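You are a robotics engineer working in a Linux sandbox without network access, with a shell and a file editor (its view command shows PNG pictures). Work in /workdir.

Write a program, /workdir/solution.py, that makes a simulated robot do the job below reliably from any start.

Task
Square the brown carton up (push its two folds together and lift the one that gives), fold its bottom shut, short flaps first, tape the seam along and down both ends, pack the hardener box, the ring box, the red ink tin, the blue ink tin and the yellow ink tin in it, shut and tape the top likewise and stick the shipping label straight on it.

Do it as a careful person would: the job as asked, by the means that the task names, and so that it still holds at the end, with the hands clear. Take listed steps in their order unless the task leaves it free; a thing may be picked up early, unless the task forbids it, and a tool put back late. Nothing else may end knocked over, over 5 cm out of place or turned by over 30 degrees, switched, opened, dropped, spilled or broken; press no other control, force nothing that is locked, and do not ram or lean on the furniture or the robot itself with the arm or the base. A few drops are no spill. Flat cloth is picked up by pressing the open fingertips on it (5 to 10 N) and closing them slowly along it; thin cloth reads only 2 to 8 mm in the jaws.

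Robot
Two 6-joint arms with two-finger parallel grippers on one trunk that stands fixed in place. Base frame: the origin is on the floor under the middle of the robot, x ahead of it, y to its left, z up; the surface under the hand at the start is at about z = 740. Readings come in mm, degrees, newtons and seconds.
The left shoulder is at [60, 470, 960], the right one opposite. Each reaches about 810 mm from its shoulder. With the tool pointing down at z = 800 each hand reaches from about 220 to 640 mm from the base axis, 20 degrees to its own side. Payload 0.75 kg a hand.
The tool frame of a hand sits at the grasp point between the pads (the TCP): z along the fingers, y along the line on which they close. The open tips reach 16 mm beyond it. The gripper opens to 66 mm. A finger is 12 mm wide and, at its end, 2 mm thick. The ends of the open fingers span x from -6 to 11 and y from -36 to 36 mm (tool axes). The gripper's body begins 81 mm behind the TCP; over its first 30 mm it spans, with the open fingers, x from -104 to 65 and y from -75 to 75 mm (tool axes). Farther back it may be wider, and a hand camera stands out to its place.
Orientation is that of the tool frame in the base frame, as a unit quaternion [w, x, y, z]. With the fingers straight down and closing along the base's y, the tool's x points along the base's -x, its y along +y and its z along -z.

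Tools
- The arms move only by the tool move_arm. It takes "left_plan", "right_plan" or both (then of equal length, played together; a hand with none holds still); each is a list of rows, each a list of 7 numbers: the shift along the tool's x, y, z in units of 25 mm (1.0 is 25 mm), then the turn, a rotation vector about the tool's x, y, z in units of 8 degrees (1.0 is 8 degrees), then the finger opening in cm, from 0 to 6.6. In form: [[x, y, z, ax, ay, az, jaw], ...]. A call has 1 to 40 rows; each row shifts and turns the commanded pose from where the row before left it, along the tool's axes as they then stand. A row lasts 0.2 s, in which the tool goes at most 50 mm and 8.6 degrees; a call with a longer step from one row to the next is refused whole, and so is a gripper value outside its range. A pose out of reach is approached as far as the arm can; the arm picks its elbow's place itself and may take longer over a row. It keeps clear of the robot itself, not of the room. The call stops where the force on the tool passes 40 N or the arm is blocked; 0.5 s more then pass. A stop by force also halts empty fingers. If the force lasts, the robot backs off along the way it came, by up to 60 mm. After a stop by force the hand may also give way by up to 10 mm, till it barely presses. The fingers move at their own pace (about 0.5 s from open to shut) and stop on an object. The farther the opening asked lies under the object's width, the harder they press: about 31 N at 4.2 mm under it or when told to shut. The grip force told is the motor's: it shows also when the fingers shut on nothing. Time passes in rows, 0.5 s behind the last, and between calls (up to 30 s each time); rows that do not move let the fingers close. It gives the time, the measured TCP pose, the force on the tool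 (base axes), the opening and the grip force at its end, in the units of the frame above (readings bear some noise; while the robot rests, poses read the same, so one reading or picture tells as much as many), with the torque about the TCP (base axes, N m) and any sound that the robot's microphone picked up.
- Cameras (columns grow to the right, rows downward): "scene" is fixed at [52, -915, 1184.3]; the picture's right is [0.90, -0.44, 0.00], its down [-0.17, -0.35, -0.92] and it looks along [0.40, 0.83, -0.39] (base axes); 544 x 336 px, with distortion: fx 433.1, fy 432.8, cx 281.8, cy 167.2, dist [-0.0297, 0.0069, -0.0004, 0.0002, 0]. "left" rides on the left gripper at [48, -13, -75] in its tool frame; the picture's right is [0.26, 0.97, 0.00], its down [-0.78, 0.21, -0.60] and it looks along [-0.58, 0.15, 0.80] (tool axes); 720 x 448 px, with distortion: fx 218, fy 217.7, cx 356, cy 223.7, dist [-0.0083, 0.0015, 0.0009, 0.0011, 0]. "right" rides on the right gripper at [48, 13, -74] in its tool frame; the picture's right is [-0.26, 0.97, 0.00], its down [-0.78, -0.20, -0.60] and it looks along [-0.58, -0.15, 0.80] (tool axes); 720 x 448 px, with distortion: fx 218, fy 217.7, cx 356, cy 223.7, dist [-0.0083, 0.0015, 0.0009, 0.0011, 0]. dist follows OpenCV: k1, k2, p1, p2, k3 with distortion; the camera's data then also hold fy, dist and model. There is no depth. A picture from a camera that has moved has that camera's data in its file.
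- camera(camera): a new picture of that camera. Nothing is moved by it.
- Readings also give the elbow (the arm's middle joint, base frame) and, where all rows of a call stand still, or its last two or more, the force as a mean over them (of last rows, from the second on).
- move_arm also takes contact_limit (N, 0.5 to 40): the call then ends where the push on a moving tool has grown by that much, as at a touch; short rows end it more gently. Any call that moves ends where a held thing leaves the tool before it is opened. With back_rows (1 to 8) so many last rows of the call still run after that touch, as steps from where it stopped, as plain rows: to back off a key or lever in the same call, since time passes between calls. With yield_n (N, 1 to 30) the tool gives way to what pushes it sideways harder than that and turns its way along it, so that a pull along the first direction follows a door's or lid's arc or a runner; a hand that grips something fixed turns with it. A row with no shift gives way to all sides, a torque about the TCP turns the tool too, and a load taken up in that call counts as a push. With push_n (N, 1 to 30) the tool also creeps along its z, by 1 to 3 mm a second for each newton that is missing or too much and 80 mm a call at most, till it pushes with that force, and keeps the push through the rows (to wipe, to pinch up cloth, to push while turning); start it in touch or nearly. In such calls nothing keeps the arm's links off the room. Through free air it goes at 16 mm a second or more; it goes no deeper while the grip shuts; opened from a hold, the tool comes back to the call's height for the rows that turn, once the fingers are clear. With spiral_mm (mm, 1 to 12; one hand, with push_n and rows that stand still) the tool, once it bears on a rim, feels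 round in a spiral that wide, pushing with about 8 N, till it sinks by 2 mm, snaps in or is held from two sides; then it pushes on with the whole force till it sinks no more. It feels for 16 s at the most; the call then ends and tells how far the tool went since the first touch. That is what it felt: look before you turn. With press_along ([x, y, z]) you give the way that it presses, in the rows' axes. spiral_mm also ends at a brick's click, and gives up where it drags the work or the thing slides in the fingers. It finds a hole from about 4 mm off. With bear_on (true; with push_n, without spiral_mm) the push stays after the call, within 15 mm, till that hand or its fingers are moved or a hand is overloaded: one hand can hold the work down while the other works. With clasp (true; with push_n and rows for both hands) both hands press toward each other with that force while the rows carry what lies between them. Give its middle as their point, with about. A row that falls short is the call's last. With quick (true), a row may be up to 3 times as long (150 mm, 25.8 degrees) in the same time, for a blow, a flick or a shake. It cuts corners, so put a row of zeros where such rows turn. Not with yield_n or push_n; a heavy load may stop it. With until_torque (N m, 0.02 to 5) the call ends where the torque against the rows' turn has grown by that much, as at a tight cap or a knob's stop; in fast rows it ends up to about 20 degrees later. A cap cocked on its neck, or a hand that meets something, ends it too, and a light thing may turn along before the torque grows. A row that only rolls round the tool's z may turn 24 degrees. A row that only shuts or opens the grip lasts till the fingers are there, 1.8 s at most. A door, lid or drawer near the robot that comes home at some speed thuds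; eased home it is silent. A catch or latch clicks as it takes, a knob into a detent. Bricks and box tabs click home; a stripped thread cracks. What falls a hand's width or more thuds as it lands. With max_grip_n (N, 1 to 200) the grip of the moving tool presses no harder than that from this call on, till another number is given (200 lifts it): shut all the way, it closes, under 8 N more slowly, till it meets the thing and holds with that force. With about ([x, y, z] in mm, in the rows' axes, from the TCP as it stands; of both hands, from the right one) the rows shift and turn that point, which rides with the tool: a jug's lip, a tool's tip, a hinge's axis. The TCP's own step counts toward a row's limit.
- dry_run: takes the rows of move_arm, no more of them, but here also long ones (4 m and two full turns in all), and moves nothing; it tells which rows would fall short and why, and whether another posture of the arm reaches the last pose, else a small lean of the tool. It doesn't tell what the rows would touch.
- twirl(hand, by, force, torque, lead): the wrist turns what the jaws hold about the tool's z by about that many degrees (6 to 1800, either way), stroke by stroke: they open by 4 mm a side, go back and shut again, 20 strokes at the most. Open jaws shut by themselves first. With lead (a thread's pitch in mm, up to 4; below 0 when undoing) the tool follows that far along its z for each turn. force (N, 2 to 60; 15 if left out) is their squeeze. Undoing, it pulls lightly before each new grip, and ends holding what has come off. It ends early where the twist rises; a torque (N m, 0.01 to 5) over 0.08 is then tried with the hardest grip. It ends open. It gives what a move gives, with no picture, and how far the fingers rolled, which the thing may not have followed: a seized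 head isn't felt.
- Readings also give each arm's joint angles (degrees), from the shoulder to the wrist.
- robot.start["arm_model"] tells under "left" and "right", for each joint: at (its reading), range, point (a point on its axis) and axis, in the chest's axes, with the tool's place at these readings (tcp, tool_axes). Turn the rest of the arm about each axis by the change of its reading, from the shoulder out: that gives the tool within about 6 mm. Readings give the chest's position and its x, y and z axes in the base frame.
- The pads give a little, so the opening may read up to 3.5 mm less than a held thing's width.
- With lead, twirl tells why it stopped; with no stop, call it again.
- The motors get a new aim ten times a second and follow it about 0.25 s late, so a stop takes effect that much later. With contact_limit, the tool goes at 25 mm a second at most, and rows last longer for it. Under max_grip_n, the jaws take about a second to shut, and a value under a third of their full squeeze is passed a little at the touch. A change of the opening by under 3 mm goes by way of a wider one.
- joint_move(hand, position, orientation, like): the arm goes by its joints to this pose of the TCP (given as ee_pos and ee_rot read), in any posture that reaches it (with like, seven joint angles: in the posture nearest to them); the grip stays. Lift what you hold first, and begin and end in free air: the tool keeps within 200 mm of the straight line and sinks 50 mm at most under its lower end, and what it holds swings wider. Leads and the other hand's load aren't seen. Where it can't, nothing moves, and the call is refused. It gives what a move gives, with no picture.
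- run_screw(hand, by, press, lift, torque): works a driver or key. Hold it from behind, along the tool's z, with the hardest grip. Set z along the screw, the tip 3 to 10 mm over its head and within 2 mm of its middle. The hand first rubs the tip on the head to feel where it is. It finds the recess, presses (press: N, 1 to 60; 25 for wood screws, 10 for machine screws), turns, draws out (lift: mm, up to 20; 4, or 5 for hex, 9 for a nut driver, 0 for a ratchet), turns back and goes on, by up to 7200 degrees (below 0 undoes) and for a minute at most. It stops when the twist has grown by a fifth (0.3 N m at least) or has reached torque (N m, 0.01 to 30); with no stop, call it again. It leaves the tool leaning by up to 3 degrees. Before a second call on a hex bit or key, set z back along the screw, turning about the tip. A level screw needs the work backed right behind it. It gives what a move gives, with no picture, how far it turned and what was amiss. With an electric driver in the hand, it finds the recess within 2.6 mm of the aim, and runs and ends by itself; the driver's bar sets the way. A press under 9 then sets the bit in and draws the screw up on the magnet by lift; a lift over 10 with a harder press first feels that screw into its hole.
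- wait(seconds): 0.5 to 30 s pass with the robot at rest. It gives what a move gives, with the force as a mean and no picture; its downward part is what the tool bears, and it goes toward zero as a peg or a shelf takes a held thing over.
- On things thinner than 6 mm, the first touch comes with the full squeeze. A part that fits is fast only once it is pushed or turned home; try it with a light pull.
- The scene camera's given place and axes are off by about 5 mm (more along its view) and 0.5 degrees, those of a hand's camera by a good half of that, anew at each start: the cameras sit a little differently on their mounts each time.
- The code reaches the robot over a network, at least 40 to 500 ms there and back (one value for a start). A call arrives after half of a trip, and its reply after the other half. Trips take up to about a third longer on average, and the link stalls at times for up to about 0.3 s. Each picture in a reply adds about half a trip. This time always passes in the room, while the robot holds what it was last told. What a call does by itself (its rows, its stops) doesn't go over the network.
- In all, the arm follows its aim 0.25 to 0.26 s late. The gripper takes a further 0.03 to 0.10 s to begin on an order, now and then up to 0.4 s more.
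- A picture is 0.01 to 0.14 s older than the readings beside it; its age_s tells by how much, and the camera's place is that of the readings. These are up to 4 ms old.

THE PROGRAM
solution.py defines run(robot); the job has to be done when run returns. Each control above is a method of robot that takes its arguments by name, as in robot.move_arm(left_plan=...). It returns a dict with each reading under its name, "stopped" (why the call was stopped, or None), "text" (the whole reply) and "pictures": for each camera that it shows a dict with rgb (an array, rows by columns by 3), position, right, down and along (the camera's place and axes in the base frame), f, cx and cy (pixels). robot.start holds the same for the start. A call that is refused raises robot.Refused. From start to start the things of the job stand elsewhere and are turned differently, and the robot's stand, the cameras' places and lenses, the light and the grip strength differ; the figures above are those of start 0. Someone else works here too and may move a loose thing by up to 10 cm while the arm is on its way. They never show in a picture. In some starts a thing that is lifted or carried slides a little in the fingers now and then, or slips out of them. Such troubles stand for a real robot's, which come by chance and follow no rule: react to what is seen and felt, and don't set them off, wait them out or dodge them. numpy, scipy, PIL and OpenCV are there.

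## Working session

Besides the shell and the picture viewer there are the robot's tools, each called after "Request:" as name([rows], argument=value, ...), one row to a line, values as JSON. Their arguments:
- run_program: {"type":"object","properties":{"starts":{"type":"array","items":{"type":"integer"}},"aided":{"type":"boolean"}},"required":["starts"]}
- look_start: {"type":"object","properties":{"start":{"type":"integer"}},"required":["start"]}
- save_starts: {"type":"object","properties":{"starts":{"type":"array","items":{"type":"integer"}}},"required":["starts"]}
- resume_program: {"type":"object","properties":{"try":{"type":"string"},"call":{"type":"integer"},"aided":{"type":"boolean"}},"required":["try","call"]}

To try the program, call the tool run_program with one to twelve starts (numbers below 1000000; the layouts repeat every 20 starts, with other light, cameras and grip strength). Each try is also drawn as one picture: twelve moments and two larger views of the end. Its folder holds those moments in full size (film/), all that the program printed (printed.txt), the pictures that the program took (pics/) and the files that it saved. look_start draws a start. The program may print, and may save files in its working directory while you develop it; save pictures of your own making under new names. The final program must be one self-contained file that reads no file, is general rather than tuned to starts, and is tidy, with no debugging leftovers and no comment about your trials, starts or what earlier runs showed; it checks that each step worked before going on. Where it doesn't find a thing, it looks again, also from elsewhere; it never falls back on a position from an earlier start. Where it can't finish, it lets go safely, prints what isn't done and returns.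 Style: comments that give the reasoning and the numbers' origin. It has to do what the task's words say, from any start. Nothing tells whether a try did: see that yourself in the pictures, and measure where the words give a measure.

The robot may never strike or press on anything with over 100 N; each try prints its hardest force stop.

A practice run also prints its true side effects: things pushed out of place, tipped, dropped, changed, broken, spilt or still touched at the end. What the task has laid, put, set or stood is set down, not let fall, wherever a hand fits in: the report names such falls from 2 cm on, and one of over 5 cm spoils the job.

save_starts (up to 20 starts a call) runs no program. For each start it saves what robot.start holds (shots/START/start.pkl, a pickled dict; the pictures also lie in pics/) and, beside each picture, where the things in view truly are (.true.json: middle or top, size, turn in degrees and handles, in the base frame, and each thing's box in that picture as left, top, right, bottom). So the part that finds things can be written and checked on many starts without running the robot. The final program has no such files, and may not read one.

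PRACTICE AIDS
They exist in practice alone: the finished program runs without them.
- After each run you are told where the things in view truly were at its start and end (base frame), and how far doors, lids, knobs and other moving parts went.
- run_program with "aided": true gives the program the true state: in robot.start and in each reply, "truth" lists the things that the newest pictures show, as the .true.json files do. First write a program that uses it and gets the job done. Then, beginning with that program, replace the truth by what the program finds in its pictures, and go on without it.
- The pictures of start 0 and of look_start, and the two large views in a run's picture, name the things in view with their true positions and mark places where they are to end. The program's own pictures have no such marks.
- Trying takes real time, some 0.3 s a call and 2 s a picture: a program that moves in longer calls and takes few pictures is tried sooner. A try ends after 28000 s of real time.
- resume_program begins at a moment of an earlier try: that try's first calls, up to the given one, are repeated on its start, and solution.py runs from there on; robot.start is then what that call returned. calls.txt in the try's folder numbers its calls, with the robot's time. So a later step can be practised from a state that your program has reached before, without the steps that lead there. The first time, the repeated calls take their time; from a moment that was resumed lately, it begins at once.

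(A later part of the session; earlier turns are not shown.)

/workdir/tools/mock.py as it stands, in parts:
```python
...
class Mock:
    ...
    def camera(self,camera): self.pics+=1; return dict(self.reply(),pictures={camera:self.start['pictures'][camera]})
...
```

```bash
cd /workdir; grep -h 'heel\|rise:' runs/06[3-5]*/dev.txt | grep -v 'W 8' | cut -c1-150
```

```text
[99 150s] rise: L err[-0.7  0.7  0.4] F[-6. 22.  6.] w66 R err[-5.3  5.6 -1.5] F[  3. -16.  -2.] w66 | C[ 393. -132.  753.] y-79.6 W 7/7 B 0 0 0? 0 T 
[119 198s] rise: L err[ 1.4 -0.9 -0.5] F[-0. 20.  3.] w66 R err[-0.4  3.6  0.4] F[  1. -18.  -2.] w66 | C[ 320. -152.  754.] y-88.2 W 7/7 B 0 0 0? 0 T
[117 215s] rise: L err[-1.2  1.3 -0.6] F[-5. 24.  7.] w64 R err[-5.2  6.7 -2.8] F[  3. -16.  -2.] w66 | C[ 389. -195.  753.] y-78.8 W 6/6 B 0 0 0? 0 T
[133 194s] rise: L err[0.3 1.9 0.9] F[-4. 20.  6.] w64 R err[-3.3  7.1 -2.2] F[  5. -15.  -2.] w66 | C[ 395. -190.  752.] y-78.7 W 6/6 B 0 0 0? 0 T 0 
[121 216s] rise: L err[0.1 0.4 1. ] F[-5. 22.  6.] w66 R err[-1.5  4.8 -1.9] F[  7. -16.  -2.] w66 | C[ 394. -198.  753.] y-78.5 W 6/6 B 0 -0 0? 0? T 
[134 195s] rise: L err[-2.8  1.6 -1.2] F[-3. 21.  4.] w64 R err[-4.5  6.3 -0.7] F[  2. -17.  -2.] w66 | C[ 329. -196.  754.] y-83.0 W 7/7 B 0 -0 0? 0 
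[139 198s] rise: L err[-1.   0.9  0. ] F[-6. 21.  6.] w66 R err[-1.9  5.5 -0.4] F[  5. -17.  -2.] w66 | C[ 396. -198.  754.] y-80.0 W 7/7 B 0 0 0? 0 T
[100 152s] rise: L err[ 0.9 -0.6  2. ] F[-4. 24.  9.] w64 R err[2.1 2.4 1.8] F[  0. -17.  -3.] w66 | C[ 324. -174.  754.] y-87.8 W 2/2 B 0 0 0? 0? T 0
[102 160s] rise: L err[-0.2 -1.8  2.9] F[-2.  3.  8.] w64 R err[ 1.8 -8.1 -6.4] F[-2. -3. -1.] w66 | C[ 320. -193.  746.] y-86.5 W 2/2 B 0 0 0 0? T 0 
[142 224s] rise: L err[-29.6 -34.6  10.2] F[-2.  2.  2.] w66 R err[-5.4 25.4  4.5] F[-0.  0. -3.] w66 | C[ 321. -207.  746.] y-91.2 W 2/2 B -0 0 0? 0 
[144 232s] rise: L err[-5.  -3.5  2.6] F[-2.  3.  8.] w66 R err[ 2.1 -8.4 -6.3] F[-2. -2.  0.] w66 | C[ 321. -207.  746.] y-91.2 W 2/2 B -0 0 0 0 T 0 
[183 295s] rise: L err[-37.6 -36.1  10.2] F[-2.  3.  1.] w66 R err[-4.5 28.2  4.2] F[ 0. -0. -3.] w66 | C[ 307. -217.  746.] y-85.5 W 2/2 B -0 0 0? 0 
[185 304s] rise: L err[-3.2 -3.4  2.5] F[-2.  2.  7.] w66 R err[ 3.  -7.3 -7.5] F[-3. -3. -0.] w66 | C[ 307. -217.  746.] y-85.5 W 2/2 B -0 0 0 0 T 0 
[224 369s] rise: L err[-30.  -39.6  11.3] F[-1.  3. -0.] w66 R err[-6.  29.1  4.2] F[ 1.  0. -4.] w66 | C[ 313. -223.  746.] y-85.8 W 2/2 B -0 0 0? 0 
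[226 378s] rise: L err[-3.5 -5.4  2.3] F[-3.  4. 10.] w66 R err[ 2.7 -8.3 -4.3] F[-2. -2. -1.] w66 | C[ 313. -223.  746.] y-85.8 W 2/2 B -0 0 0 0 T 0 
[93 149s] rise: L err[-2.6 -0.1 -0.3] F[-0. 19.  5.] w66 R err[-0.9  6.   0.4] F[  2. -14.  -3.] w66 | C[ 325. -238.  753.] y-89.0 W 6/6 B 0 -0 0? 0? 
```

```bash
cd /workdir && cat tools/calls.py | head -40; python3 tools/calls.py 072_start32 right 94-108 | cut -c1-200;  python3 tools/calls.py 071_start32 right 91-108 | cut -c1-200
```

```text
exec(open('/workdir/tools/lib.py').read())
run,side=sys.argv[1:3]; st,L=load('/workdir/runs/'+run)
for rg in sys.argv[3:]:
    a,b=map(int,rg.split('-'))
    for e in L:
        r=e['reply']
        if a<=e['n']<=b and side+'_joint angles' in r:
            q=np.delete(r[side+'_joint angles'],2); P=forward(side,q)
            print(e['n'],len(e['kw'].get(side+'_plan',[])),P.p.round(),P.R[:,2].round(2).tolist(),q.round(),'w',r[side+'_width'],'F',np.round(r[side+'_wrist_force']),(r['stopped'] or '')[:20])
94 5 [ 475. -360.  779.] [-0.07, 0.35, -0.94] [   5.   34.  100.   27.   51. -114.] w 66.0 F [-2. -0.  1.] 
95 2 [ 478. -362.  780.] [-0.07, 0.33, -0.94] [   5.   34.  100.   26.   51. -113.] w 66.0 F [-3.  0. -1.] 
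96 2 [ 475. -365.  776.] [-0.07, 0.32, -0.94] [   5.   34.  101.   25.   51. -113.] w 66.0 F [ 6.  0. -3.] 
97 3 [ 474. -364.  763.] [-0.07, 0.33, -0.94] [   5.   36.  101.   26.   49. -114.] w 66.0 F [1. 0. 2.] 
98 5 [ 470. -348.  762.] [-0.08, 0.32, -0.94] [   8.   36.  101.   26.   48. -113.] w 66.0 F [ 4. -0. -1.] 
99 8 [ 471. -347.  763.] [-0.08, 0.33, -0.94] [   8.   36.  101.   26.   48. -112.] w 66.0 F [ 4.  0. -2.] 
100 8 [ 470. -347.  763.] [-0.08, 0.32, -0.94] [   8.   36.  101.   26.   49. -112.] w 66.0 F [ 4.  0. -2.] 
101 8 [ 469. -347.  763.] [-0.08, 0.32, -0.94] [   8.   36.  101.   26.   49. -112.] w 66.0 F [ 4.  0. -3.] 
102 10 [ 468. -344.  780.] [-0.08, 0.32, -0.95] [   8.   33.  101.   25.   51. -110.] w 66.0 F [  5. -17.  -1.] 
103 40 [ 443. -208.  918.] [-0.06, 0.12, -0.99] [ 31.  24.  84.   8.  71. -73.] w 65.7 F [-5. -4.  7.] 
104 0 [ 443. -207.  918.] [-0.05, 0.12, -0.99] [ 31.  24.  84.   8.  71. -72.] w 65.7 F [-4. -4.  6.] 
105 0 [ 443. -206.  919.] [-0.05, 0.12, -0.99] [ 31.  24.  84.   8.  71. -72.] w 65.7 F [-3. -4.  5.] 
106 13 [ 429. -130.  911.] [-0.04, 0.14, -0.99] [ 40.  30.  76.   8.  71. -64.] w 66.0 F [-4. -3.  6.] 
107 19 [422. -86. 879.] [-0.04, 0.13, -0.99] [ 44.  37.  70.   7.  70. -60.] w 66.0 F [-4. -5.  2.] 
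108 20 [423. -85. 878.] [-0.04, 0.13, -0.99] [ 44.  37.  70.   7.  70. -59.] w 66.0 F [-4. -3.  1.] 
91 5 [ 473. -361.  778.] [-0.08, 0.34, -0.94] [   5.   34.  100.   26.   52. -114.] w 66.0 F [-3. -0.  2.] 
92 2 [ 476. -363.  777.] [-0.07, 0.33, -0.94] [   5.   34.  100.   26.   51. -114.] w 66.0 F [-1. -0. -2.] 
93 2 [ 477. -363.  780.] [-0.07, 0.33, -0.94] [   5.   34.  100.   26.   51. -113.] w 66.0 F [ 1.  0. -3.] 
94 3 [ 477. -364.  766.] [-0.07, 0.33, -0.94] [   5.   36.  100.   26.   49. -114.] w 66.0 F [-3.  0.  1.] 
95 5 [ 472. -347.  765.] [-0.07, 0.33, -0.94] [   8.   36.  101.   26.   49. -113.] w 66.0 F [ 2. -0. -2.] 
96 8 [ 473. -346.  765.] [-0.07, 0.33, -0.94] [   8.   36.  100.   27.   49. -113.] w 66.0 F [ 3. -0. -0.] 
97 8 [ 473. -347.  764.] [-0.07, 0.33, -0.94] [   8.   36.  100.   26.   49. -113.] w 66.0 F [ 3. -0. -1.] 
98 10 [ 472. -344.  777.] [-0.07, 0.32, -0.94] [   8.   34.  101.   26.   50. -111.] w 66.0 F [  8. -18.  -2.] 
100 40 [ 446. -204.  918.] [-0.05, 0.14, -0.99] [ 31.  24.  84.   9.  70. -73.] w 65.7 F [-6. -6. 10.] 
102 0 [ 446. -203.  918.] [-0.05, 0.14, -0.99] [ 31.  24.  84.   9.  70. -73.] w 65.7 F [-5. -6. 10.] 
103 0 [ 446. -203.  919.] [-0.04, 0.14, -0.99] [ 31.  24.  84.   9.  70. -73.] w 65.7 F [-4. -5. 10.] 
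105 13 [ 431. -125.  907.] [-0.04, 0.15, -0.99] [ 40.  31.  75.   9.  70. -65.] w 66.0 F [-4. -2.  7.] 
107 19 [428. -88. 875.] [-0.04, 0.13, -0.99] [ 43.  38.  70.   8.  69. -61.] w 66.0 F [-6. -6.  5.] 
108 20 [428. -88. 875.] [-0.04, 0.13, -0.99] [ 43.  38.  70.   8.  69. -60.] w 66.0 F [-4. -5.  4.] 
```

```bash
cd /workdir && sed -n '/^def cover_best/,$p' src/f_fit.py; cat src/e_carton.py; grep -n 'sight_carton' src/*.py; grep -h 'alone:' runs/06[3-5]*/dev.txt | sed 's/.*R err/R/' | cut -c1-80
```

```text
def cover_best(views, paint, solids, start, spread):
    """A rough fit from far off: the numbers at which solids(numbers) cover most of the paint and
    least else. Each round scatters its trials like the best of the round before."""
    scale, chance = 0.25, np.random.default_rng(0)
    gains = [cv2.resize((2 * view.paint(paint) - 1) * view.free, None, fx=scale, fy=scale,
                        interpolation=cv2.INTER_AREA) for view in views]

    def gain(numbers):
        total, model = 0.0, solids(numbers)
        for view, worth in zip(views, gains):
            cover = np.zeros_like(worth)
            for solid in model:
                view.fill(cover, solid, 1, scale)
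            total += (cover * worth).sum()
        return total

    for _ in range(8):
        good = sorted(chance.normal(start, spread, (120, len(start))), key=gain)[-15:]
        start, spread = np.mean(good, 0), 1.2 * np.std(good, 0)
    return start


class Plan:
    """A paint as seen from above on a level plane: from -1 (absent in all views) to 1."""

    CELL = 3.0

    def __init__(self, views, paint, z, x=(130, 760), y=(-820, 520), blocks=()):
        xs, ys = np.meshgrid(np.arange(*x, self.CELL), np.arange(*y, self.CELL), indexing="ij")
        self.points = np.stack([xs, ys, np.full(xs.shape, z)], -1)
        votes, weights = np.zeros(xs.shape), np.full(xs.shape, 0.1)
        for view in views:
            pixels, ray = view.project(self.points), view.pose.p - self.points
            # Steep views count more: in them an error of height or of tilt shifts things least.
            weight = (view.inside(pixels) * sample(view.free, pixels) * ray[..., 2] ** 2 / (ray ** 2).sum(-1)
                      * ~hidden(view.pose.p, self.points, [STAND_BLOCK, *blocks]))
            votes += weight * (2 * sample(view.paint(paint), pixels) - 1)
            weights += weight
        self.image = np.float32(votes / weights)

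    def match(self, faces, yaws, rim=20):
        """x, y and yaw at which convex faces with a bare rim round them suit best, and how well."""
        half = int((max(np.linalg.norm(face[:, :2], axis=1).max() for face in faces) + rim) / self.CELL) + 1
        padded, best = np.pad(self.image, half), (None, -9)
        for yaw in yaws:
            inner = np.zeros((2 * half + 1,) * 2, np.float32)
            for face in faces:
                cells = (face @ rot_z(yaw).T)[:, 1::-1] / self.CELL + half
                cv2.fillConvexPoly(inner, cv2.convexHull(np.int32(np.round(cells))), 1)
            size = 2 * int(rim / self.CELL) + 1
            outer = cv2.dilate(inner, cv2.getStructuringElement(cv2.MORPH_ELLIPSE, (size, size))) - inner
            score = cv2.matchTemplate(padded, (inner / inner.sum() - outer / outer.sum()) / 2, cv2.TM_CCORR)
            if score.max() > best[1]:
                best = vec(*self.points[np.unravel_index(score.argmax(), score.shape)][:2], yaw), score.max()
        return best


# ----------------------------------------------------------------------------------------------
# The carton, squared up
# ----------------------------------------------------------------------------------------------

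BOARD = 3.5
HALF_LENGTH, HALF_WIDTH = 113.5, 83.5       # to the walls' outer faces
SHORT_HINGE, LONG_HINGE = 46.5, 50.5        # from the middle to the flaps' creases
HALF_HEIGHT = LONG_HINGE + BOARD / 2        # to the outer face of a shut end
FLAP = 80.0
ENDS, FLANKS = (0, 1), (2, 3)               # its walls, facing +x, -x, +y and -y
END_OF = {"left": 1, "right": 0}            # the walls on each hand's side
FLANK_OF = {"left": 2, "right": 3}


class Carton:
    """Its frame sits in its middle, x along its length and z toward the end that is worked on.
    The angles of that end's flaps are `upper` (0 open, 90 shut); `shear` turns the end walls."""

    name = "carton"

    def __init__(self, pose, upper=(0, 0, 0, 0), lower=(0, 0, 0, 0), shear=0.0):
        self.pose, self.upper, self.lower, self.shear = pose, np.array(upper, float), lower, shear

    def but(self, **changes):
        return Carton(**{**vars(self), **changes})

    def wall(self, k):
        """A frame in the middle of a wall, x pointing outward."""
        if k in ENDS:
            inner_face = Pose((HALF_LENGTH - BOARD) * heading(180 * k), rot_z(180 * k + self.shear))
        else:
            inner_face = Pose((HALF_WIDTH - BOARD) * heading(180 * k + 90 + self.shear), rot_z(180 * k + 90))
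        return self.pose @ inner_face @ Pose(BOARD / 2 * X)

    def flap(self, k, angle, upper=True):
        """A frame in the middle of a flap's crease: x out of its outer face, z toward its edge."""
        hinge = SHORT_HINGE if k in ENDS else LONG_HINGE
        return self.wall(k) @ Pose(R=rot_x(0 if upper else 180)) @ Pose(hinge * Z, rot_y(-angle))

    def wall_block(self, k):
        half, high = (HALF_WIDTH - 2, SHORT_HINGE) if k in ENDS else (HALF_LENGTH - 2, LONG_HINGE)
        return block(self.wall(k), (-BOARD / 2, BOARD / 2), (-half, half), (-high, high))

    def flap_block(self, k, upper=True):
        half = 76.5 if k in ENDS else 106.5
        frame = self.flap(k, (self.upper if upper else self.lower)[k], upper)
        return block(frame, (-BOARD / 2, BOARD / 2), (-half, half), (0, FLAP))

    @property
    def blocks(self):
        return [part for k in range(4) for part in (self.wall_block(k), self.flap_block(k), self.flap_block(k, False))]

    @property
    def rim(self):
        return [part for k in range(4) for part in (self.wall_block(k), self.flap_block(k))]

    @property
    def place(self):
        return vec(*self.pose.p[:2], self.pose.yaw)

    def at(self, x, y, yaw, tilt=np.eye(3), above=0.0):
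        """The same carton at another place, with its lowest point on or above the table."""
        turned = self.but(pose=Pose((x, y, 0), rot_z(yaw) @ tilt))
        lowest = min(pose.p[2] - np.abs(pose.R[2]) @ half for pose, half in turned.blocks)
        return turned.but(pose=turned.pose.moved((TABLE + above - lowest) * Z))


def on_table(x, y, yaw, height=0.0):
    return Pose((x, y, TABLE + height), rot_z(yaw))


def lying(x, y, yaw, angle):
    """The carton on its front wall, whose middle is at x, y, with the end walls raised by an angle."""
    r = HALF_WIDTH - BOARD
    return Carton(on_table(x, y, yaw) @ Pose((r * cos(angle), 0, BOARD + r * sin(angle)), rot_x(90)), shear=angle - 90)
src/h_survey.py:195:    def sight_carton(self, model, starts, spread, views=()):
src/h_survey.py:223:        self.sight_carton(model, [[*carton.place, carton.shear, *carton.upper]], [20, 20, 8, 4, *flaps], views)
src/h_survey.py:243:        self.false_alarm = np.linalg.norm(self.sight_carton(model, [np.zeros(3)], [30, 30, 8])) < 6
src/j_square.py:130:    bench.sight_carton(lambda numbers: lying(*numbers[:3], np.clip(numbers[3], FOLDED, 110)),
src/k_turn.py:72:        bench.sight_carton(tipped, [[*carton.place, tilt, 0] for tilt in tilts], [30, 30, 8, 6, 5])
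R[ 1.2 -4.4 -2.2] F[-4. -5. 10.] w66 | C[381. -64. 824.] y-79.5 W 85/85 B 0 0 0?
R[ 0.5 -1.8 -0.6] F[-3. -4. 15.] w66 | C[315. -77. 824.] y-88.8 W 86/86 B 0 0 0?
R[ 2.3 -2.8 -1.9] F[-3. -4. 11.] w66 | C[ 377. -125.  824.] y-78.9 W 85/85 B 0 0
R[ 3.9 -5.3 -0.6] F[-5. -4. 12.] w66 | C[ 319. -123.  824.] y-90.8 W 86/86 B 0 0
R[ 3.1 -5.5 -1. ] F[-4. -5. 11.] w66 | C[ 382. -123.  824.] y-79.4 W 84/84 B 0 0
R[ 3.7 -4.2 -1.4] F[-3. -5. 11.] w66 | C[ 382. -127.  824.] y-78.9 W 85/85 B 0 -
R[ 1.  -3.  -1.5] F[-5. -4. 14.] w66 | C[ 322. -126.  824.] y-83.9 W 86/86 B 2 -
R[ 1.7 -5.4 -1.5] F[-4. -6. 10.] w66 | C[ 384. -129.  824.] y-81.0 W 86/86 B 0 0
R[ 2.5 -7.4 -6.4] F[-2. -2.  0.] w66 | C[ 320. -193.  746.] y-86.5 W 2/2 B 0 0 0
R[ 2.1 -8.  -6.1] F[-2. -1. -0.] w66 | C[ 321. -207.  746.] y-91.2 W 2/2 B -0 0 
R[ 3.5 -6.6 -7.3] F[-1. -3. -1.] w66 | C[ 307. -217.  746.] y-85.5 W 2/2 B -0 0?
R[ 3.  -7.8 -4. ] F[-2. -2.  1.] w66 | C[ 313. -223.  746.] y-85.8 W 2/2 B -0 0?
R[ 3.4 -4.   2.4] F[-5. -4. 10.] w66 | C[ 322. -110.  824.] y-90.7 W 87/87 B -0 
R[ 1.7 -6.5 -0.7] F[-6. -4. 12.] w66 | C[ 323. -169.  824.] y-89.8 W 85/85 B 0 -
```

```bash
cd /workdir && cat > solution.py <<'E'
def run(robot):
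    print({k:v for k,v in robot.start.items() if k.endswith(('force','ee_pos','angles','elbow')) or k=='stopped'})
E
sed -n 615,660p runs/070_start31/calls.txt | tr '\n' ';'; cat src/o_label.py
```

```text
615 1049.7 s move_arm;616 1051.5 s move_arm;617 1051.6 s camera;618 1051.8 s camera;619 1052.8 s move_arm;620 1053.9 s move_arm;621 1054.9 s move_arm;622 1058.9 s move_arm;623 1061.1 s move_arm;624 1062.2 s move_arm;625 1063.2 s move_arm;626 1065.0 s move_arm;627 1066.2 s move_arm;628 1068.9 s move_arm;629 1069.7 s move_arm;630 1071.1 s move_arm;631 1072.1 s move_arm;632 1074.0 s move_arm;633 1075.3 s move_arm;634 1079.8 s move_arm;635 1079.9 s camera;636 1080.1 s camera;637 1080.3 s camera;638 1085.0 s move_arm;639 1085.1 s camera;640 1087.6 s move_arm;641 1087.7 s camera;642 1092.3 s move_arm;643 1092.4 s camera;644 1095.2 s move_arm;645 1095.3 s camera;646 1096.6 s move_arm;647 1097.4 s move_arm;648 1098.9 s move_arm;649 1106.5 s move_arm;650 1106.6 s camera;651 1106.8 s camera;652 1107.0 s camera;653 1111.6 s move_arm;654 1111.7 s camera;655 1114.2 s move_arm;656 1114.3 s camera;657 1119.0 s move_arm;658 1119.1 s camera;659 1122.1 s move_arm;660 1122.2 s camera;

# ----------------------------------------------------------------------------------------------
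# The label. Its frame sits in its middle, x pointing away from the end by which it is held.
# ----------------------------------------------------------------------------------------------

LABEL = slab((-57, 57), (-38, 38), (0, 0))
NIP = vec(-44, 0, 0)                # where the fingertips take it
FREE = 101.0                        # its length beyond them
# Its slope at the fingertips as it is peeled, as its far end lands and as it is let go. The
# lower finger is a wedge of 24 degrees, which must stay off the carton.
PEELING, LANDING, LYING = 30.0, 12.0, 20.0


def label_on_feeder(feeder):
    return feeder.pose @ Pose(75 * Z, rot_z(90))


def label_spot(carton):
    """As the leaflet shows it: lengthwise, between the seam and a long edge."""
    return carton.pose @ Pose((0, 41, HALF_HEIGHT))


def nip_at(label, slope, shift=0.0):
    """A frame on the label between the fingertips."""
    return label @ Pose(NIP + shift, rot_y(slope))


def hanging(droop=20.5):
    """Points along the held label from the nip on. Its weight bends it like a beam."""
    slopes = droop * (1 - (1 - np.arange(0.1, 1, 0.2)) ** 3)
    steps = np.column_stack([cos(slopes), 0 * slopes, -sin(slopes)]) * FREE / 5
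    return np.vstack([np.zeros(3), np.cumsum(steps, axis=0)])


def peeling(feeder):
    """The nip on its way to the label, on it, and once it is peeled off at a steady slope."""
    label, drawn = label_on_feeder(feeder), 160 * vec(1 - cos(PEELING), 0, sin(PEELING))
    return [nip_at(label, PEELING, shift) for shift in (-45 * X, 0, drawn, drawn + 60 * Z)]


def laying(carton, lowest):
    """The nip high over the carton, just over it, as the label's far end lands, and on down."""
    spot, landed = label_spot(carton), FREE * X - rot_y(LANDING) @ hanging()[-1]
    return [nip_at(spot, PEELING, 110 * Z), nip_at(spot, LANDING, landed + 16 * Z), nip_at(spot, LANDING, landed),
            nip_at(spot, LANDING + 3, vec(5.5, 0, 32)), nip_at(spot, LYING, vec(lowest ** 2 / 200, 0, lowest))]


def label_plan(bench, carton):
    """The room to take the label to a carton, the tool in the nip's frame, how low it can go
    there, and the first joint angles. The hand may come in askew, as long as its pads lie flat."""
    options, blocks = [], [*bench.blocks(bench.carton, bench.feeder), bench.feeder.blocks[0]]
    for roll, swerve in product((1, -1), (0, -20, 20, -40, -60)):
        grip, lowest = touching(np.zeros(3), rot_z(swerve) @ axes(X, roll * Y), (HEEL + TOE) / 2), 14 + swerve ** 2 / 300
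        off, on = ([nip @ grip for nip in nips] for nips in (peeling(bench.feeder), laying(carton, lowest)))
        poses = [*off, *(off[-1].toward(on[0], part) for part in (1 / 3, 2 / 3)), *on]
        room, q = ease(bench.rig.left, poses, blocks, 0)
        room = min(room + 8, ease(bench.rig.left, poses[:2], carton.blocks, 26, near=q)[0])
        options.append((min(room, 15) - abs(swerve) / 8, grip, lowest, q))
    return roomiest(options)


def dab(spot, x, height, R):
    return spot @ touching(vec(x, 0, height), R, HEEL)


def sight_label(rig, grip):
    """The tool in the nip's frame as the other cameras show it, or None if the hand is empty."""
    views = [rig.look("right"), rig.look("scene")]

    def seen(numbers):
        return Pose((*numbers[:2], 0), rot_z(numbers[2])) @ grip

    def parts(numbers):
        line, nip = hanging(numbers[3]), rig.left.pose @ seen(numbers).inv()
        return [(views, "light", [nip @ [p + y * Y for p in line[k:k + 2] for y in (-38, 38)] for k in range(5)])]

    numbers, agreement = fit(parts, [0, 0, 0, 20.5], [3, 5, 4, 2], reaches=(15, 9, 5, 3))
    note("label in hand", (agreement, numbers[:3], numbers[3]))
    return seen(numbers) if agreement > 0.25 else None


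def peel_label(bench, grip, q):
    """False if the feeder was no longer in its place."""
    rig, arm, feeder = bench.rig, bench.rig.left, bench.feeder
    rig.grip(arm, 26)
    watch = bench.viewpoint(rig.right, label_on_feeder(feeder).p, -110, 50, 400, balls_of(arm, q))
    travel(rig, bench.blocks(), left=q - arm.error(q), right=watch)
    if not bench.stayed(feeder, [rig.look(camera) for camera in rig.mounts]):
        return False
    _, on, off, up = (nip @ grip for nip in peeling(feeder))
    rig.settle(arm)
    rig.move(left=on, step=8)
    rig.settle(arm, within=1)
    rig.grip(arm, 0, max_grip_n=15)
    rig.stay(arm, 3)
    rig.move(left=off, step=4)
    rig.move(left=up, step=15)
    return True


def lay_label(bench, grip, lowest):
    """The left hand lands the label's far end, the right one pins it and presses it on from there.
    False if the left hand turns out to be empty."""
    rig, left, right = bench.rig, bench.rig.left, bench.rig.right
    rig.grip(right, 44)
    rig.move(left=laying(bench.carton, lowest)[0] @ grip, step=15)
    left.held = np.column_stack([grip.inv() @ hanging()[[2, 4]], (40, 40)])
    bench.carton_stayed()
    spot, nips, options = label_spot(bench.carton), laying(bench.carton, lowest), []
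    others = np.vstack([arm_balls("left", inverse("left", nip @ grip, left.q), 0) for nip in nips[::4]])
    for lean, spin in product((5, 15, 25), (180, 200, 220, 0)):
        R = attitude(lean, spin, spin)
        room, q = ease(right, [dab(spot, 70, 130, R), dab(spot, 52, 0, R)], bench.blocks(bench.carton), 44, others=others)
        options.append((min(room, 15) - lean / 10 - spin % 180 / 10, R, q))
    R, q = best(options, "press the label on", -6)
    travel(rig, bench.blocks(), left=left.joints_for(nips[0] @ grip, left.q), right=q - right.error(q))
    rig.move(left=nips[1] @ grip, step=10)
    left.held, grip = None, sight_label(rig, grip)
    if grip is None:
        return False
    rig.move(left=nips[1] @ grip, step=4)
    rig.settle(left, within=1)
    rig.move(left=[nip @ grip for nip in nips[2:]], step=3)
    rig.move(right=dab(spot, 40, 15, R), step=15)
    rig.settle(right)
    rig.move(right=[dab(spot, 40, 2, R), Press(dab(spot, 40, 0, R), -6 * Z)], step=4)
    # The lower finger is drawn backward off the glue.
    left.jaw, let_go, back = 10, left.goal.moved(4 * Z), -spot.R[:, 0]
    rig.move(left=[let_go] * 3)
    rig.move(left=let_go.moved(30 * back), step=3)
    rig.move(left=let_go.moved(70 * back + 130 * Y + 80 * Z), step=20)
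    rig.move(right=[goal for x in np.linspace(50, -50, 9) for goal in
                    (dab(spot, x + 6, 14, R), dab(spot, x, 6, R), *[Press(dab(spot, x, 0, R), -6 * Z)] * 2, dab(spot, x, 3, R))], step=8)
    rig.move(right=dab(spot, -20, 130, R), step=20)
    return True


def stick_label(bench):
    rig = bench.rig
    for _ in range(4):
        if label_plan(bench, bench.carton)[0] < -3:
            move_carton(bench, taping_place(bench, bench.carton))
        grip, lowest, q = best([label_plan(bench, bench.carton)], "take the label", -8)
        if peel_label(bench, grip, q) and lay_label(bench, grip, lowest):
            break
    else:
        raise Trouble("the label could not be peeled off")
    spot = label_spot(bench.carton)
    pose, agreement = Thing("label", [("light", [LABEL])], [], (0, 180)).fitted(bench.views_round(spot.p, lean=30), spot)
    note("label", (agreement, (spot.inv() @ pose).p, (spot.inv() @ pose).yaw))
    if agreement < 0.4 or abs((spot.inv() @ pose).yaw) > 5:
        raise Trouble("the label does not lie straight on the carton")
```

Request:
resume_program(try="070_start32", call=115)

```text
start 32: the program ran to its end; ended at 191 s after 0 calls; force stops 0; side effects: sp carton right is still touched; sp carton back is still touched; picture: runs/073_start32/film.png
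truly, at the start (base frame, mm): brown carton middle [480.0, -120.0, 742.0], turned -90.0 degrees; hardener box middle [488.0, 245.0, 756.0], turned 80.0 degrees; brown carton inside top [435.0, -120.0, 823.0], turned -90.0 degrees; ring box middle [475.0, 65.0, 752.0], turned -86.0 degrees; ink tin middle [372.0, 55.0, 760.0], turned -2.0 degrees; ink tin middle [378.0, 140.0, 760.0], turned -2.0 degrees; ink tin middle [370.0, 224.0, 760.0], turned -2.0 degrees; shipping label middle [620.0, 110.0, 815.0], turned -90.0 degrees; brown carton left bottom flap middle [393.0, -90.0, 748.0], turned to 0.0 degrees (shut 90.0, open 0.0); brown carton front bottom flap middle [389.0, -120.0, 742.0], turned to 0.0 degrees (shut 90.0, open 0.0); brown carton left wall middle [480.0, -90.0, 748.0], turned to 2.0 degrees (shut 90.0, open 0.0); brown carton back bottom flap middle [389.0, -280.0, 751.0], turned to 0.0 degrees (shut 90.0, open 0.0); brown carton left top flap middle [567.0, -90.0, 748.0], turned to 0.0 degrees (shut 90.0, open 0.0); brown carton right bottom flap middle [393.0, -310.0, 745.0], turned to -0.0 degrees (shut 90.0, open 0.0); brown carton back wall middle [480.0, -280.0, 751.0], turned to 178.0 degrees (shut 90.0, open 0.0); brown carton front top flap middle [571.0, -120.0, 742.0], turned to 0.0 degrees (shut 90.0, open 0.0)
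truly, at the end (base frame, mm): brown carton middle [420.0, -76.0, 742.0], turned -80.0 degrees; hardener box middle [488.0, 245.0, 756.0], turned 80.0 degrees; brown carton inside top [377.0, -84.0, 825.0], turned -80.0 degrees; ring box middle [370.0, 416.0, 752.0], turned -136.0 degrees; ink tin middle [401.0, 327.0, 760.0], turned 7.0 degrees; ink tin middle [489.0, 387.0, 760.0], turned -2.0 degrees; ink tin middle [370.0, 224.0, 760.0], turned -2.0 degrees; shipping label middle [620.0, 110.0, 815.0], turned -90.0 degrees; brown carton right wall middle [442.0, -195.0, 823.0], turned to 83.2 degrees (shut 90.0, open 0.0); brown carton back wall middle [425.0, -94.0, 905.0], turned to 96.8 degrees (shut 90.0, open 0.0); brown carton right bottom flap middle [356.0, -211.0, 824.0], turned to 0.0 degrees (shut 90.0, open 0.0); brown carton right top flap middle [528.0, -180.0, 822.0], turned to -0.0 degrees (shut 90.0, open 0.0); brown carton back bottom flap middle [335.0, -110.0, 906.0], turned to 0.0 degrees (shut 90.0, open 0.0); brown carton back top flap middle [515.0, -78.0, 904.0], turned to 0.0 degrees (shut 90.0, open 0.0); brown carton left wall middle [403.0, 25.0, 824.0], turned to 83.2 degrees (shut 90.0, open 0.0); brown carton left bottom flap middle [317.0, 9.0, 825.0], turned to 0.3 degrees (shut 90.0, open 0.0)
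truly, parts that move: brown carton left bottom flap turns from 90 (shut) to 0 (open) degrees: 0 at the start, 0 to 0.3 on the way, 0.3 at the end; brown carton front bottom flap turns from 90 (shut) to 0 (open) degrees: 0 at the start, 0 to 0 on the way, 0 at the end; brown carton left wall turns from 90 (shut) to 0 (open) degrees: 2 at the start, 2 to 84.4 on the way, 83.2 at the end; brown carton back bottom flap turns from 90 (shut) to 0 (open) degrees: 0 at the start, 0 to 0 on the way, 0 at the end; brown carton left top flap turns from 90 (shut) to 0 (open) degrees: 0 at the start, 0 to 0 on the way, 0 at the end; brown carton right bottom flap turns from 90 (shut) to 0 (open) degrees: -0 at the start, -0 to -0 on the way, 0 at the end; brown carton back wall turns from 90 (shut) to 0 (open) degrees: 178 at the start, 95.6 to 178 on the way, 96.8 at the end; brown carton front top flap turns from 90 (shut) to 0 (open) degrees: 0 at the start, 0 to 0 on the way, 0 at the end
{'stopped': None, 'left_ee_pos': [360.9, 209.9, 885.9], 'left_wrist_force': [3.5, -2.1, -2.5], 'left_grip_force': 0.1, 'left_joint angles': [23.0, 8.1, 0.0, 131.1, 77.4, 38.6, -119.0], 'left_elbow': [153.1, 430.1, 1248.9], 'right_ee_pos': [443.8, -208.5, 918.8], 'right_wrist_force': [-4.1, -4.3, 5.2], 'right_grip_force': 0.1, 'right_joint angles': [31.0, 23.7, 0.0, 84.6, 8.1, 70.8, -72.9], 'right_elbow': [210.1, -379.9, 1211.0]}
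```

View /workdir/runs/070_start31/film.png

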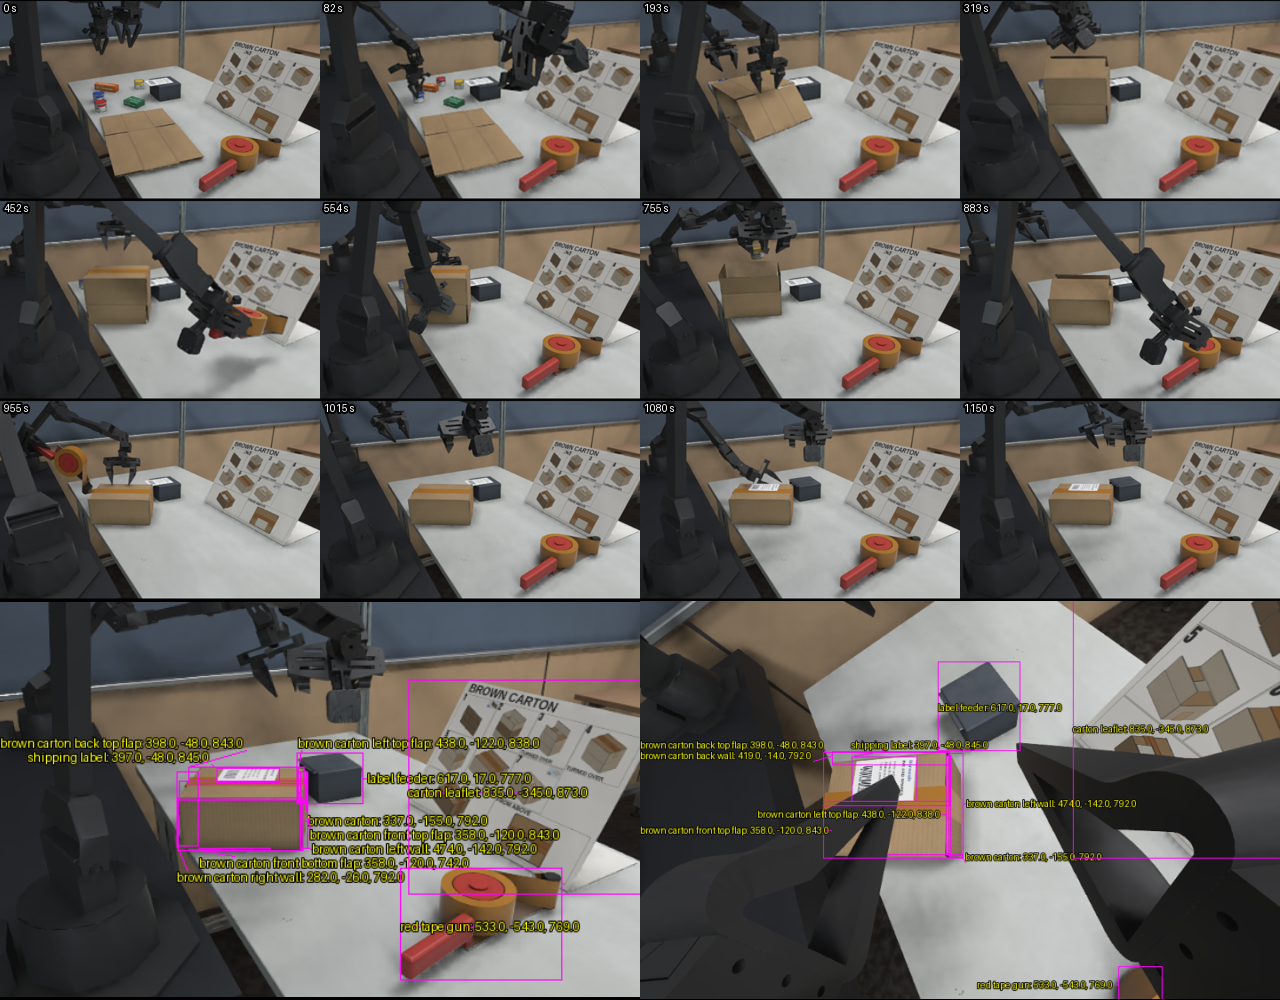

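```bash
cd /workdir && cat > tmp/seq.py <<'E'
import sys,glob,os
d='runs/'+sys.argv[1]; L=[l.split() for l in open(d+'/calls.txt')]
pics={int(os.path.basename(f)[:3]):os.path.basename(f)[4] for f in glob.glob(d+'/pics/*.json')}
print(sorted(pics)[:8], set(' '.join(l[3:]) for l in L))
t=0; out=[]
for l in L:
    n=int(l[0]); dt=float(l[1])-t; t=float(l[1])
    if n%20==0: out.append(f'\n[{n} {t:.0f}s]')
    out.append('c' if l[3]=='camera' else 'J' if l[3]=='joint_move' else f'{dt:.1f}')
print(' '.join(out))
E
python3 tmp/seq.py 070_start31; ls runs/070_start31/film; cat runs/070_start31/printed.txt | head -3
```

```text
[0, 2, 3, 6, 7, 10, 11, 13] {'move_arm', 'camera', 'joint_move'}
4.4 c c 4.3 c c 5.6 c c 3.2 c c 3.8 c c 6.4 c c 3.5 
[20 33s] c c 3.7 c c c 16.5 c 1.3 1.0 1.5 1.5 1.6 2.8 c 0.9 1.1 1.0 2.2 1.1 
[40 71s] 1.0 1.4 1.0 2.3 c 1.4 1.0 1.0 1.5 1.5 1.6 2.5 c 0.9 1.2 2.3 1.0 1.0 1.5 1.0 
[60 98s] 2.8 c 1.3 1.4 1.5 1.7 2.4 c 1.0 1.0 1.0 2.2 1.1 1.0 1.4 1.0 3.5 c 1.3 1.0 
[80 123s] 1.0 1.4 1.2 1.6 1.6 4.1 c 0.9 1.0 1.0 2.3 1.0 1.3 1.4 1.0 5.3 c c c 2.5 
[100 153s] 1.2 1.5 1.5 2.0 3.0 c c c 1.9 1.0 1.2 1.7 1.6 2.2 2.7 8.7 1.4 1.9 3.2 4.5 
[120 198s] 4.6 5.4 2.6 c c c 7.6 0.8 3.7 J 1.4 J 3.6 c c c 1.3 1.0 1.1 1.6 
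[140 237s] 5.9 3.7 5.4 J 0.8 J 4.9 1.2 c c c 9.2 c c c 1.3 1.0 4.3 1.3 1.2 
[160 276s] 1.9 1.7 4.5 3.1 4.0 c c c 1.7 1.3 7.4 c c c 1.3 1.0 1.3 1.0 1.0 1.0 
[180 309s] 1.1 1.1 1.0 1.2 0.9 0.8 1.0 0.9 1.0 2.4 5.5 1.2 1.2 c c c 4.0 c c 1.8 
[200 335s] 1.1 1.0 1.2 1.0 1.0 1.6 2.2 1.0 c 10.2 2.6 c c c 1.3 1.0 1.0 1.0 1.1 1.2 
[220 365s] 1.0 1.0 c c c 1.8 1.1 1.0 1.6 3.7 1.6 3.6 c c c 1.0 1.0 4.3 5.1 1.0 
[240 395s] 1.4 c 6.2 6.1 c c 2.0 1.0 1.1 1.6 3.7 1.6 2.0 1.1 1.8 4.0 1.9 5.8 2.4 9.3 
[260 452s] 5.1 1.0 1.0 2.0 2.5 1.8 2.1 c c 5.4 1.1 c c c 2.7 c c 23.2 0.8 10.2 
[280 508s] J 2.7 J 6.6 c c c 5.0 J 2.2 J 4.1 1.2 c c c 4.3 0.8 5.7 J 
[300 547s] 0.9 J 5.5 c c c 1.4 1.0 1.1 1.6 8.7 2.7 3.6 4.9 J 1.6 J 3.1 1.2 c 
[320 587s] c c 1.7 1.2 8.1 1.4 0.8 1.2 0.8 7.9 c c c 1.3 1.1 1.2 0.8 0.8 1.0 1.1 
[340 619s] 1.0 1.2 1.0 2.5 5.0 1.2 1.2 c c c 1.6 2.5 c c 4.3 c 1.3 1.0 1.0 1.5 
[360 647s] 1.1 1.0 1.5 1.7 4.2 c c c 3.0 1.0 1.2 2.2 1.0 1.0 1.4 2.1 2.7 c c 3.4 
[380 675s] c 1.3 1.0 1.1 1.4 1.5 1.6 4.2 c c c 2.9 1.0 1.1 2.4 1.0 1.0 1.6 2.1 2.9 
[400 704s] c c 4.5 c 1.4 1.0 1.4 1.0 1.0 1.6 1.6 5.0 c c c 3.1 1.0 1.0 2.4 1.2 
[420 733s] 1.3 1.4 2.0 1.3 c c 4.3 c 1.4 1.0 1.0 1.4 1.1 1.5 1.6 4.0 c c c 3.1 
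[440 760s] 1.0 1.0 2.2 1.1 1.1 1.4 2.0 4.3 c c 3.1 c 1.3 1.0 1.4 1.1 1.5 1.6 4.5 c 
[460 789s] c c 2.5 1.0 1.0 2.3 1.0 1.0 1.5 1.6 2.5 c c 11.5 c c c 1.1 1.0 1.0 
[480 823s] 4.3 1.1 1.5 1.3 0.8 3.3 3.0 2.9 c c c 1.7 1.2 6.9 c c c 1.3 1.0 1.3 
[500 852s] 0.8 1.0 0.8 0.8 1.1 0.8 1.0 1.0 1.1 1.0 1.0 1.0 2.5 5.9 1.4 1.2 c c c 8.5 
[520 883s] c c 1.9 1.0 1.0 1.3 1.0 1.0 2.2 1.0 c 9.7 2.5 c c c 1.2 1.0 1.0 1.0 
[540 911s] 1.1 1.0 1.0 c c c 1.8 1.1 1.1 1.6 3.6 1.8 3.4 c c c 1.0 1.0 4.3 5.0 
[560 941s] 1.1 1.2 c 6.2 6.0 c c 1.9 1.0 1.1 1.7 3.6 1.6 2.1 1.0 1.8 4.1 1.8 5.8 2.1 
[580 994s] 9.3 4.1 1.0 1.0 2.0 2.4 2.1 2.2 c c 5.3 0.8 c c c 3.6 c c 1.2 5.7 
[600 1026s] c c c 2.0 1.0 1.0 1.4 1.2 4.9 1.4 1.3 3.4 c c c 4.9 1.8 c c 1.0 
[620 1054s] 1.1 1.0 4.0 2.2 1.1 1.0 1.8 1.2 2.7 0.8 1.4 1.0 1.9 1.3 4.5 c c c 4.7 c 
[640 1088s] 2.5 c 4.6 c 2.8 c 1.3 0.8 1.5 7.6 c c c 4.6 c 2.5 c 4.7 c 3.0 
[660 1122s] c 1.3 1.0 1.3 7.2 c c c 4.6 c 2.5 c 4.5 c 2.8 c 1.3 0.8
00_0s.png
01_82s.png
02_193s.png
03_319s.png
04_452s.png
05_554s.png
06_755s.png
07_883s.png
08_955s.png
09_1015s.png
10_1080s.png
11_1150s.png
Trouble: an arm was stopped on its way (stopped in row 21 (left hand): the arm was blocked (upper arm on something outside); the commanded pose is now the measured one).
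Trouble: the left arm does not reach [301. 156. 950.] ([  54.   -3.  150. -175.   38.   97.]).
Trouble: the label feeder was not found.
```

```bash
cd /workdir && cat > solution.py <<'E'
def run(robot):
    print({k:v for k,v in robot.start.items() if k.endswith(('force','ee_pos','angles','elbow')) or k=='stopped'})
    for c in ('scene','left','right'): robot.camera(camera=c)
E
sed -n 1,200p src/a_geom.py | sed -n '/Kinematics\|SHOULDER =/,$p' | head -60
```

```text
SHOULDER = {"left": vec(60, 470, 960), "right": vec(60, -470, 960)}
MIRROR = {"left": -1.0, "right": 1.0}


def chain(side, q):
    """Tool pose, and a point on each joint's axis with that axis, at joint angles q."""
    s = MIRROR[side]
    R0 = rot_z(s * q[0])
    R1 = R0 @ rot_y(q[1])
    R2 = R1 @ rot_y(q[2])
    R3 = R2 @ rot_z(s * q[3])
    R5 = R3 @ rot_y(q[4]) @ rot_z(s * q[5])
    elbow = SHOULDER[side] + R1 @ UPPER_ARM
    wrist = elbow + FOREARM * R2[:, 2]
    points = np.array([SHOULDER[side], SHOULDER[side], elbow, wrist, wrist, wrist])
    joint_axes = np.array([s * Z, R0[:, 1], R0[:, 1], s * R2[:, 2], R3[:, 1], s * R5[:, 2]])
    return Pose(wrist + HAND * R5[:, 2], R5), points, joint_axes


def forward(side, q):
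    return chain(side, q)[0]


def jacobian(side, q):
    """Rows: the TCP's velocity (m) and spin per radian of each joint."""
    tool, points, joint_axes = chain(side, q)
    return np.vstack([np.cross(joint_axes, (tool.p - points) / 1000).T, joint_axes.T])


def inverse(side, pose, near=None):
    """Joint angles for a tool pose, elbow up. Of the two wrist postures it gives the one nearest
    to `near`, or the one with the wrist bent forward. Out of reach, the arm is stretched."""
    s = MIRROR[side]
    w = pose.p - HAND * pose.R[:, 2] - SHOULDER[side]
    bearing = atan2(w[1], w[0])
    upper, offset = np.linalg.norm(UPPER_ARM), atan2(UPPER_ARM[0], UPPER_ARM[2])
    bend = np.degrees(np.arccos(np.clip(
        (w @ w - upper ** 2 - FOREARM ** 2) / (2 * upper * FOREARM), -1, 1)))
    lean = atan2(np.hypot(w[0], w[1]), w[2]) - atan2(FOREARM * sin(bend), upper + FOREARM * cos(bend))
    arm = [s * bearing, lean - offset, bend + offset]
    M = (rot_z(bearing) @ rot_y(lean + bend)).T @ pose.R
    roll, pitch = atan2(M[1, 2], M[0, 2]), atan2(np.hypot(M[0, 2], M[1, 2]), M[2, 2])
    spin = atan2(M[2, 1], -M[2, 0])
    postures = [vec(*arm, s * roll, pitch, s * spin),
                vec(*arm, wrap(s * roll + 180), -pitch, wrap(s * spin + 180))]
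    if near is None:
        return postures[0]
    return min(postures, key=lambda q: np.abs(wrap(q - near)).sum())


def joint_margin(q):
    """Degrees to the nearest joint limit; the elbow's is where the arm is stretched (11.2)."""
    return min((q - JOINT_MIN).min(), (JOINT_MAX - q).min(), q[2] - 12.0)
```

Request:
resume_program(try="070_start31", call=324)

```text
start 31: the program ran to its end; ended at 599 s after 3 calls; force stops 0; side effects: none; picture: runs/074_start31/film.png
truly, at the start (base frame, mm): brown carton middle [390.0, -197.0, 742.0], turned -100.0 degrees; hardener box middle [402.0, 226.0, 756.0], turned -50.0 degrees; brown carton inside top [347.0, -190.0, 823.0], turned -100.0 degrees; ring box middle [452.0, -10.0, 752.0], turned 116.0 degrees; ink tin middle [309.0, 8.0, 760.0], turned 4.0 degrees; ink tin middle [329.0, 106.0, 760.0], turned 0.0 degrees; ink tin middle [557.0, 173.0, 760.0], turned 135.0 degrees; shipping label middle [591.0, 19.0, 815.0], turned -95.0 degrees; brown carton left wall middle [396.0, -167.0, 748.0], turned to 2.0 degrees (shut 90.0, open 0.0); brown carton left bottom flap middle [309.0, -153.0, 748.0], turned to 0.0 degrees (shut 90.0, open 0.0); brown carton front bottom flap middle [300.0, -182.0, 742.0], turned to 0.0 degrees (shut 90.0, open 0.0); brown carton back wall middle [363.0, -355.0, 751.0], turned to 178.0 degrees (shut 90.0, open 0.0); brown carton left top flap middle [482.0, -182.0, 748.0], turned to 0.0 degrees (shut 90.0, open 0.0); brown carton back bottom flap middle [273.0, -339.0, 751.0], turned to 0.0 degrees (shut 90.0, open 0.0); brown carton front top flap middle [480.0, -213.0, 742.0], turned to 0.0 degrees (shut 90.0, open 0.0); label feeder middle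 [617.0, 17.0, 777.0], turned -95.0 degrees
truly, at the end (base frame, mm): brown carton middle [333.0, -77.0, 792.0], turned 158.0 degrees; hardener box middle [402.0, 226.0, 756.0], turned -50.0 degrees; ink tin middle [493.0, 263.0, 760.0], turned 5.0 degrees; ink tin middle [313.0, 322.0, 760.0], turned 49.0 degrees; ink tin middle [565.0, 354.0, 760.0], turned -176.0 degrees; shipping label middle [591.0, 19.0, 815.0], turned -95.0 degrees; brown carton front top flap middle [333.0, -76.0, 884.0], turned to 1.5 degrees (shut 90.0, open 0.0); brown carton left top flap middle [466.0, -42.0, 880.0], turned to 0.0 degrees (shut 90.0, open 0.0); brown carton right top flap middle [258.0, 41.0, 880.0], turned to -0.0 degrees (shut 90.0, open 0.0); brown carton back top flap middle [391.0, 76.0, 884.0], turned to -0.6 degrees (shut 90.0, open 0.0); brown carton left wall middle [466.0, -42.0, 792.0], turned to 88.8 degrees (shut 90.0, open 0.0); brown carton right wall middle [258.0, 41.0, 792.0], turned to 88.8 degrees (shut 90.0, open 0.0); brown carton left bottom flap middle [428.0, -28.0, 749.0], turned to 95.0 degrees (shut 90.0, open 0.0); brown carton back wall middle [391.0, 76.0, 792.0], turned to 91.2 degrees (shut 90.0, open 0.0); brown carton right bottom flap middle [296.0, 27.0, 747.0], turned to 92.5 degrees (shut 90.0, open 0.0); brown carton back bottom flap middle [376.0, 38.0, 742.0], turned to 90.4 degrees (shut 90.0, open 0.0)
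truly, parts that move: brown carton left wall turns from 90 (shut) to 0 (open) degrees: 2 at the start, 2 to 114.6 on the way, 88.8 at the end; brown carton left bottom flap turns from 90 (shut) to 0 (open) degrees: 0 at the start, 0 to 165.4 on the way, 95 at the end; brown carton front bottom flap turns from 90 (shut) to 0 (open) degrees: 0 at the start, -1.4 to 90.7 on the way, 90.5 at the end; brown carton back wall turns from 90 (shut) to 0 (open) degrees: 178 at the start, 45 to 178 on the way, 91.2 at the end; brown carton left top flap turns from 90 (shut) to 0 (open) degrees: 0 at the start, 0 to 0 on the way, 0 at the end; brown carton back bottom flap turns from 90 (shut) to 0 (open) degrees: 0 at the start, -1.5 to 90.6 on the way, 90.4 at the end; brown carton front top flap turns from 90 (shut) to 0 (open) degrees: 0 at the start, 0 to 2 on the way, 1.5 at the end; brown carton back top flap turns from 90 (shut) to 0 (open) degrees: 0 at the start, -2.5 to 2.3 on the way, -0.6 at the end
{'stopped': 'stopped in row 21 (left hand): the arm was blocked (upper arm on something outside); the commanded pose is now the measured one', 'left_ee_pos': [249.2, 207.0, 1283.0], 'left_wrist_force': [2.4, -0.8, 2.6], 'left_grip_force': 14.9, 'left_joint angles': [52.0, -36.1, 0.0, 100.7, 4.9, 50.0, 45.5], 'left_elbow': [-19.0, 571.2, 1236.9], 'right_ee_pos': [335.7, -124.3, 995.8], 'right_wrist_force': [3.4, 2.8, 1.2], 'right_grip_force': 15.0, 'right_joint angles': [44.4, 10.4, 0.0, 90.9, 16.7, 70.0, 1.1], 'right_elbow': [140.9, -391.1, 1243.8]}
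```

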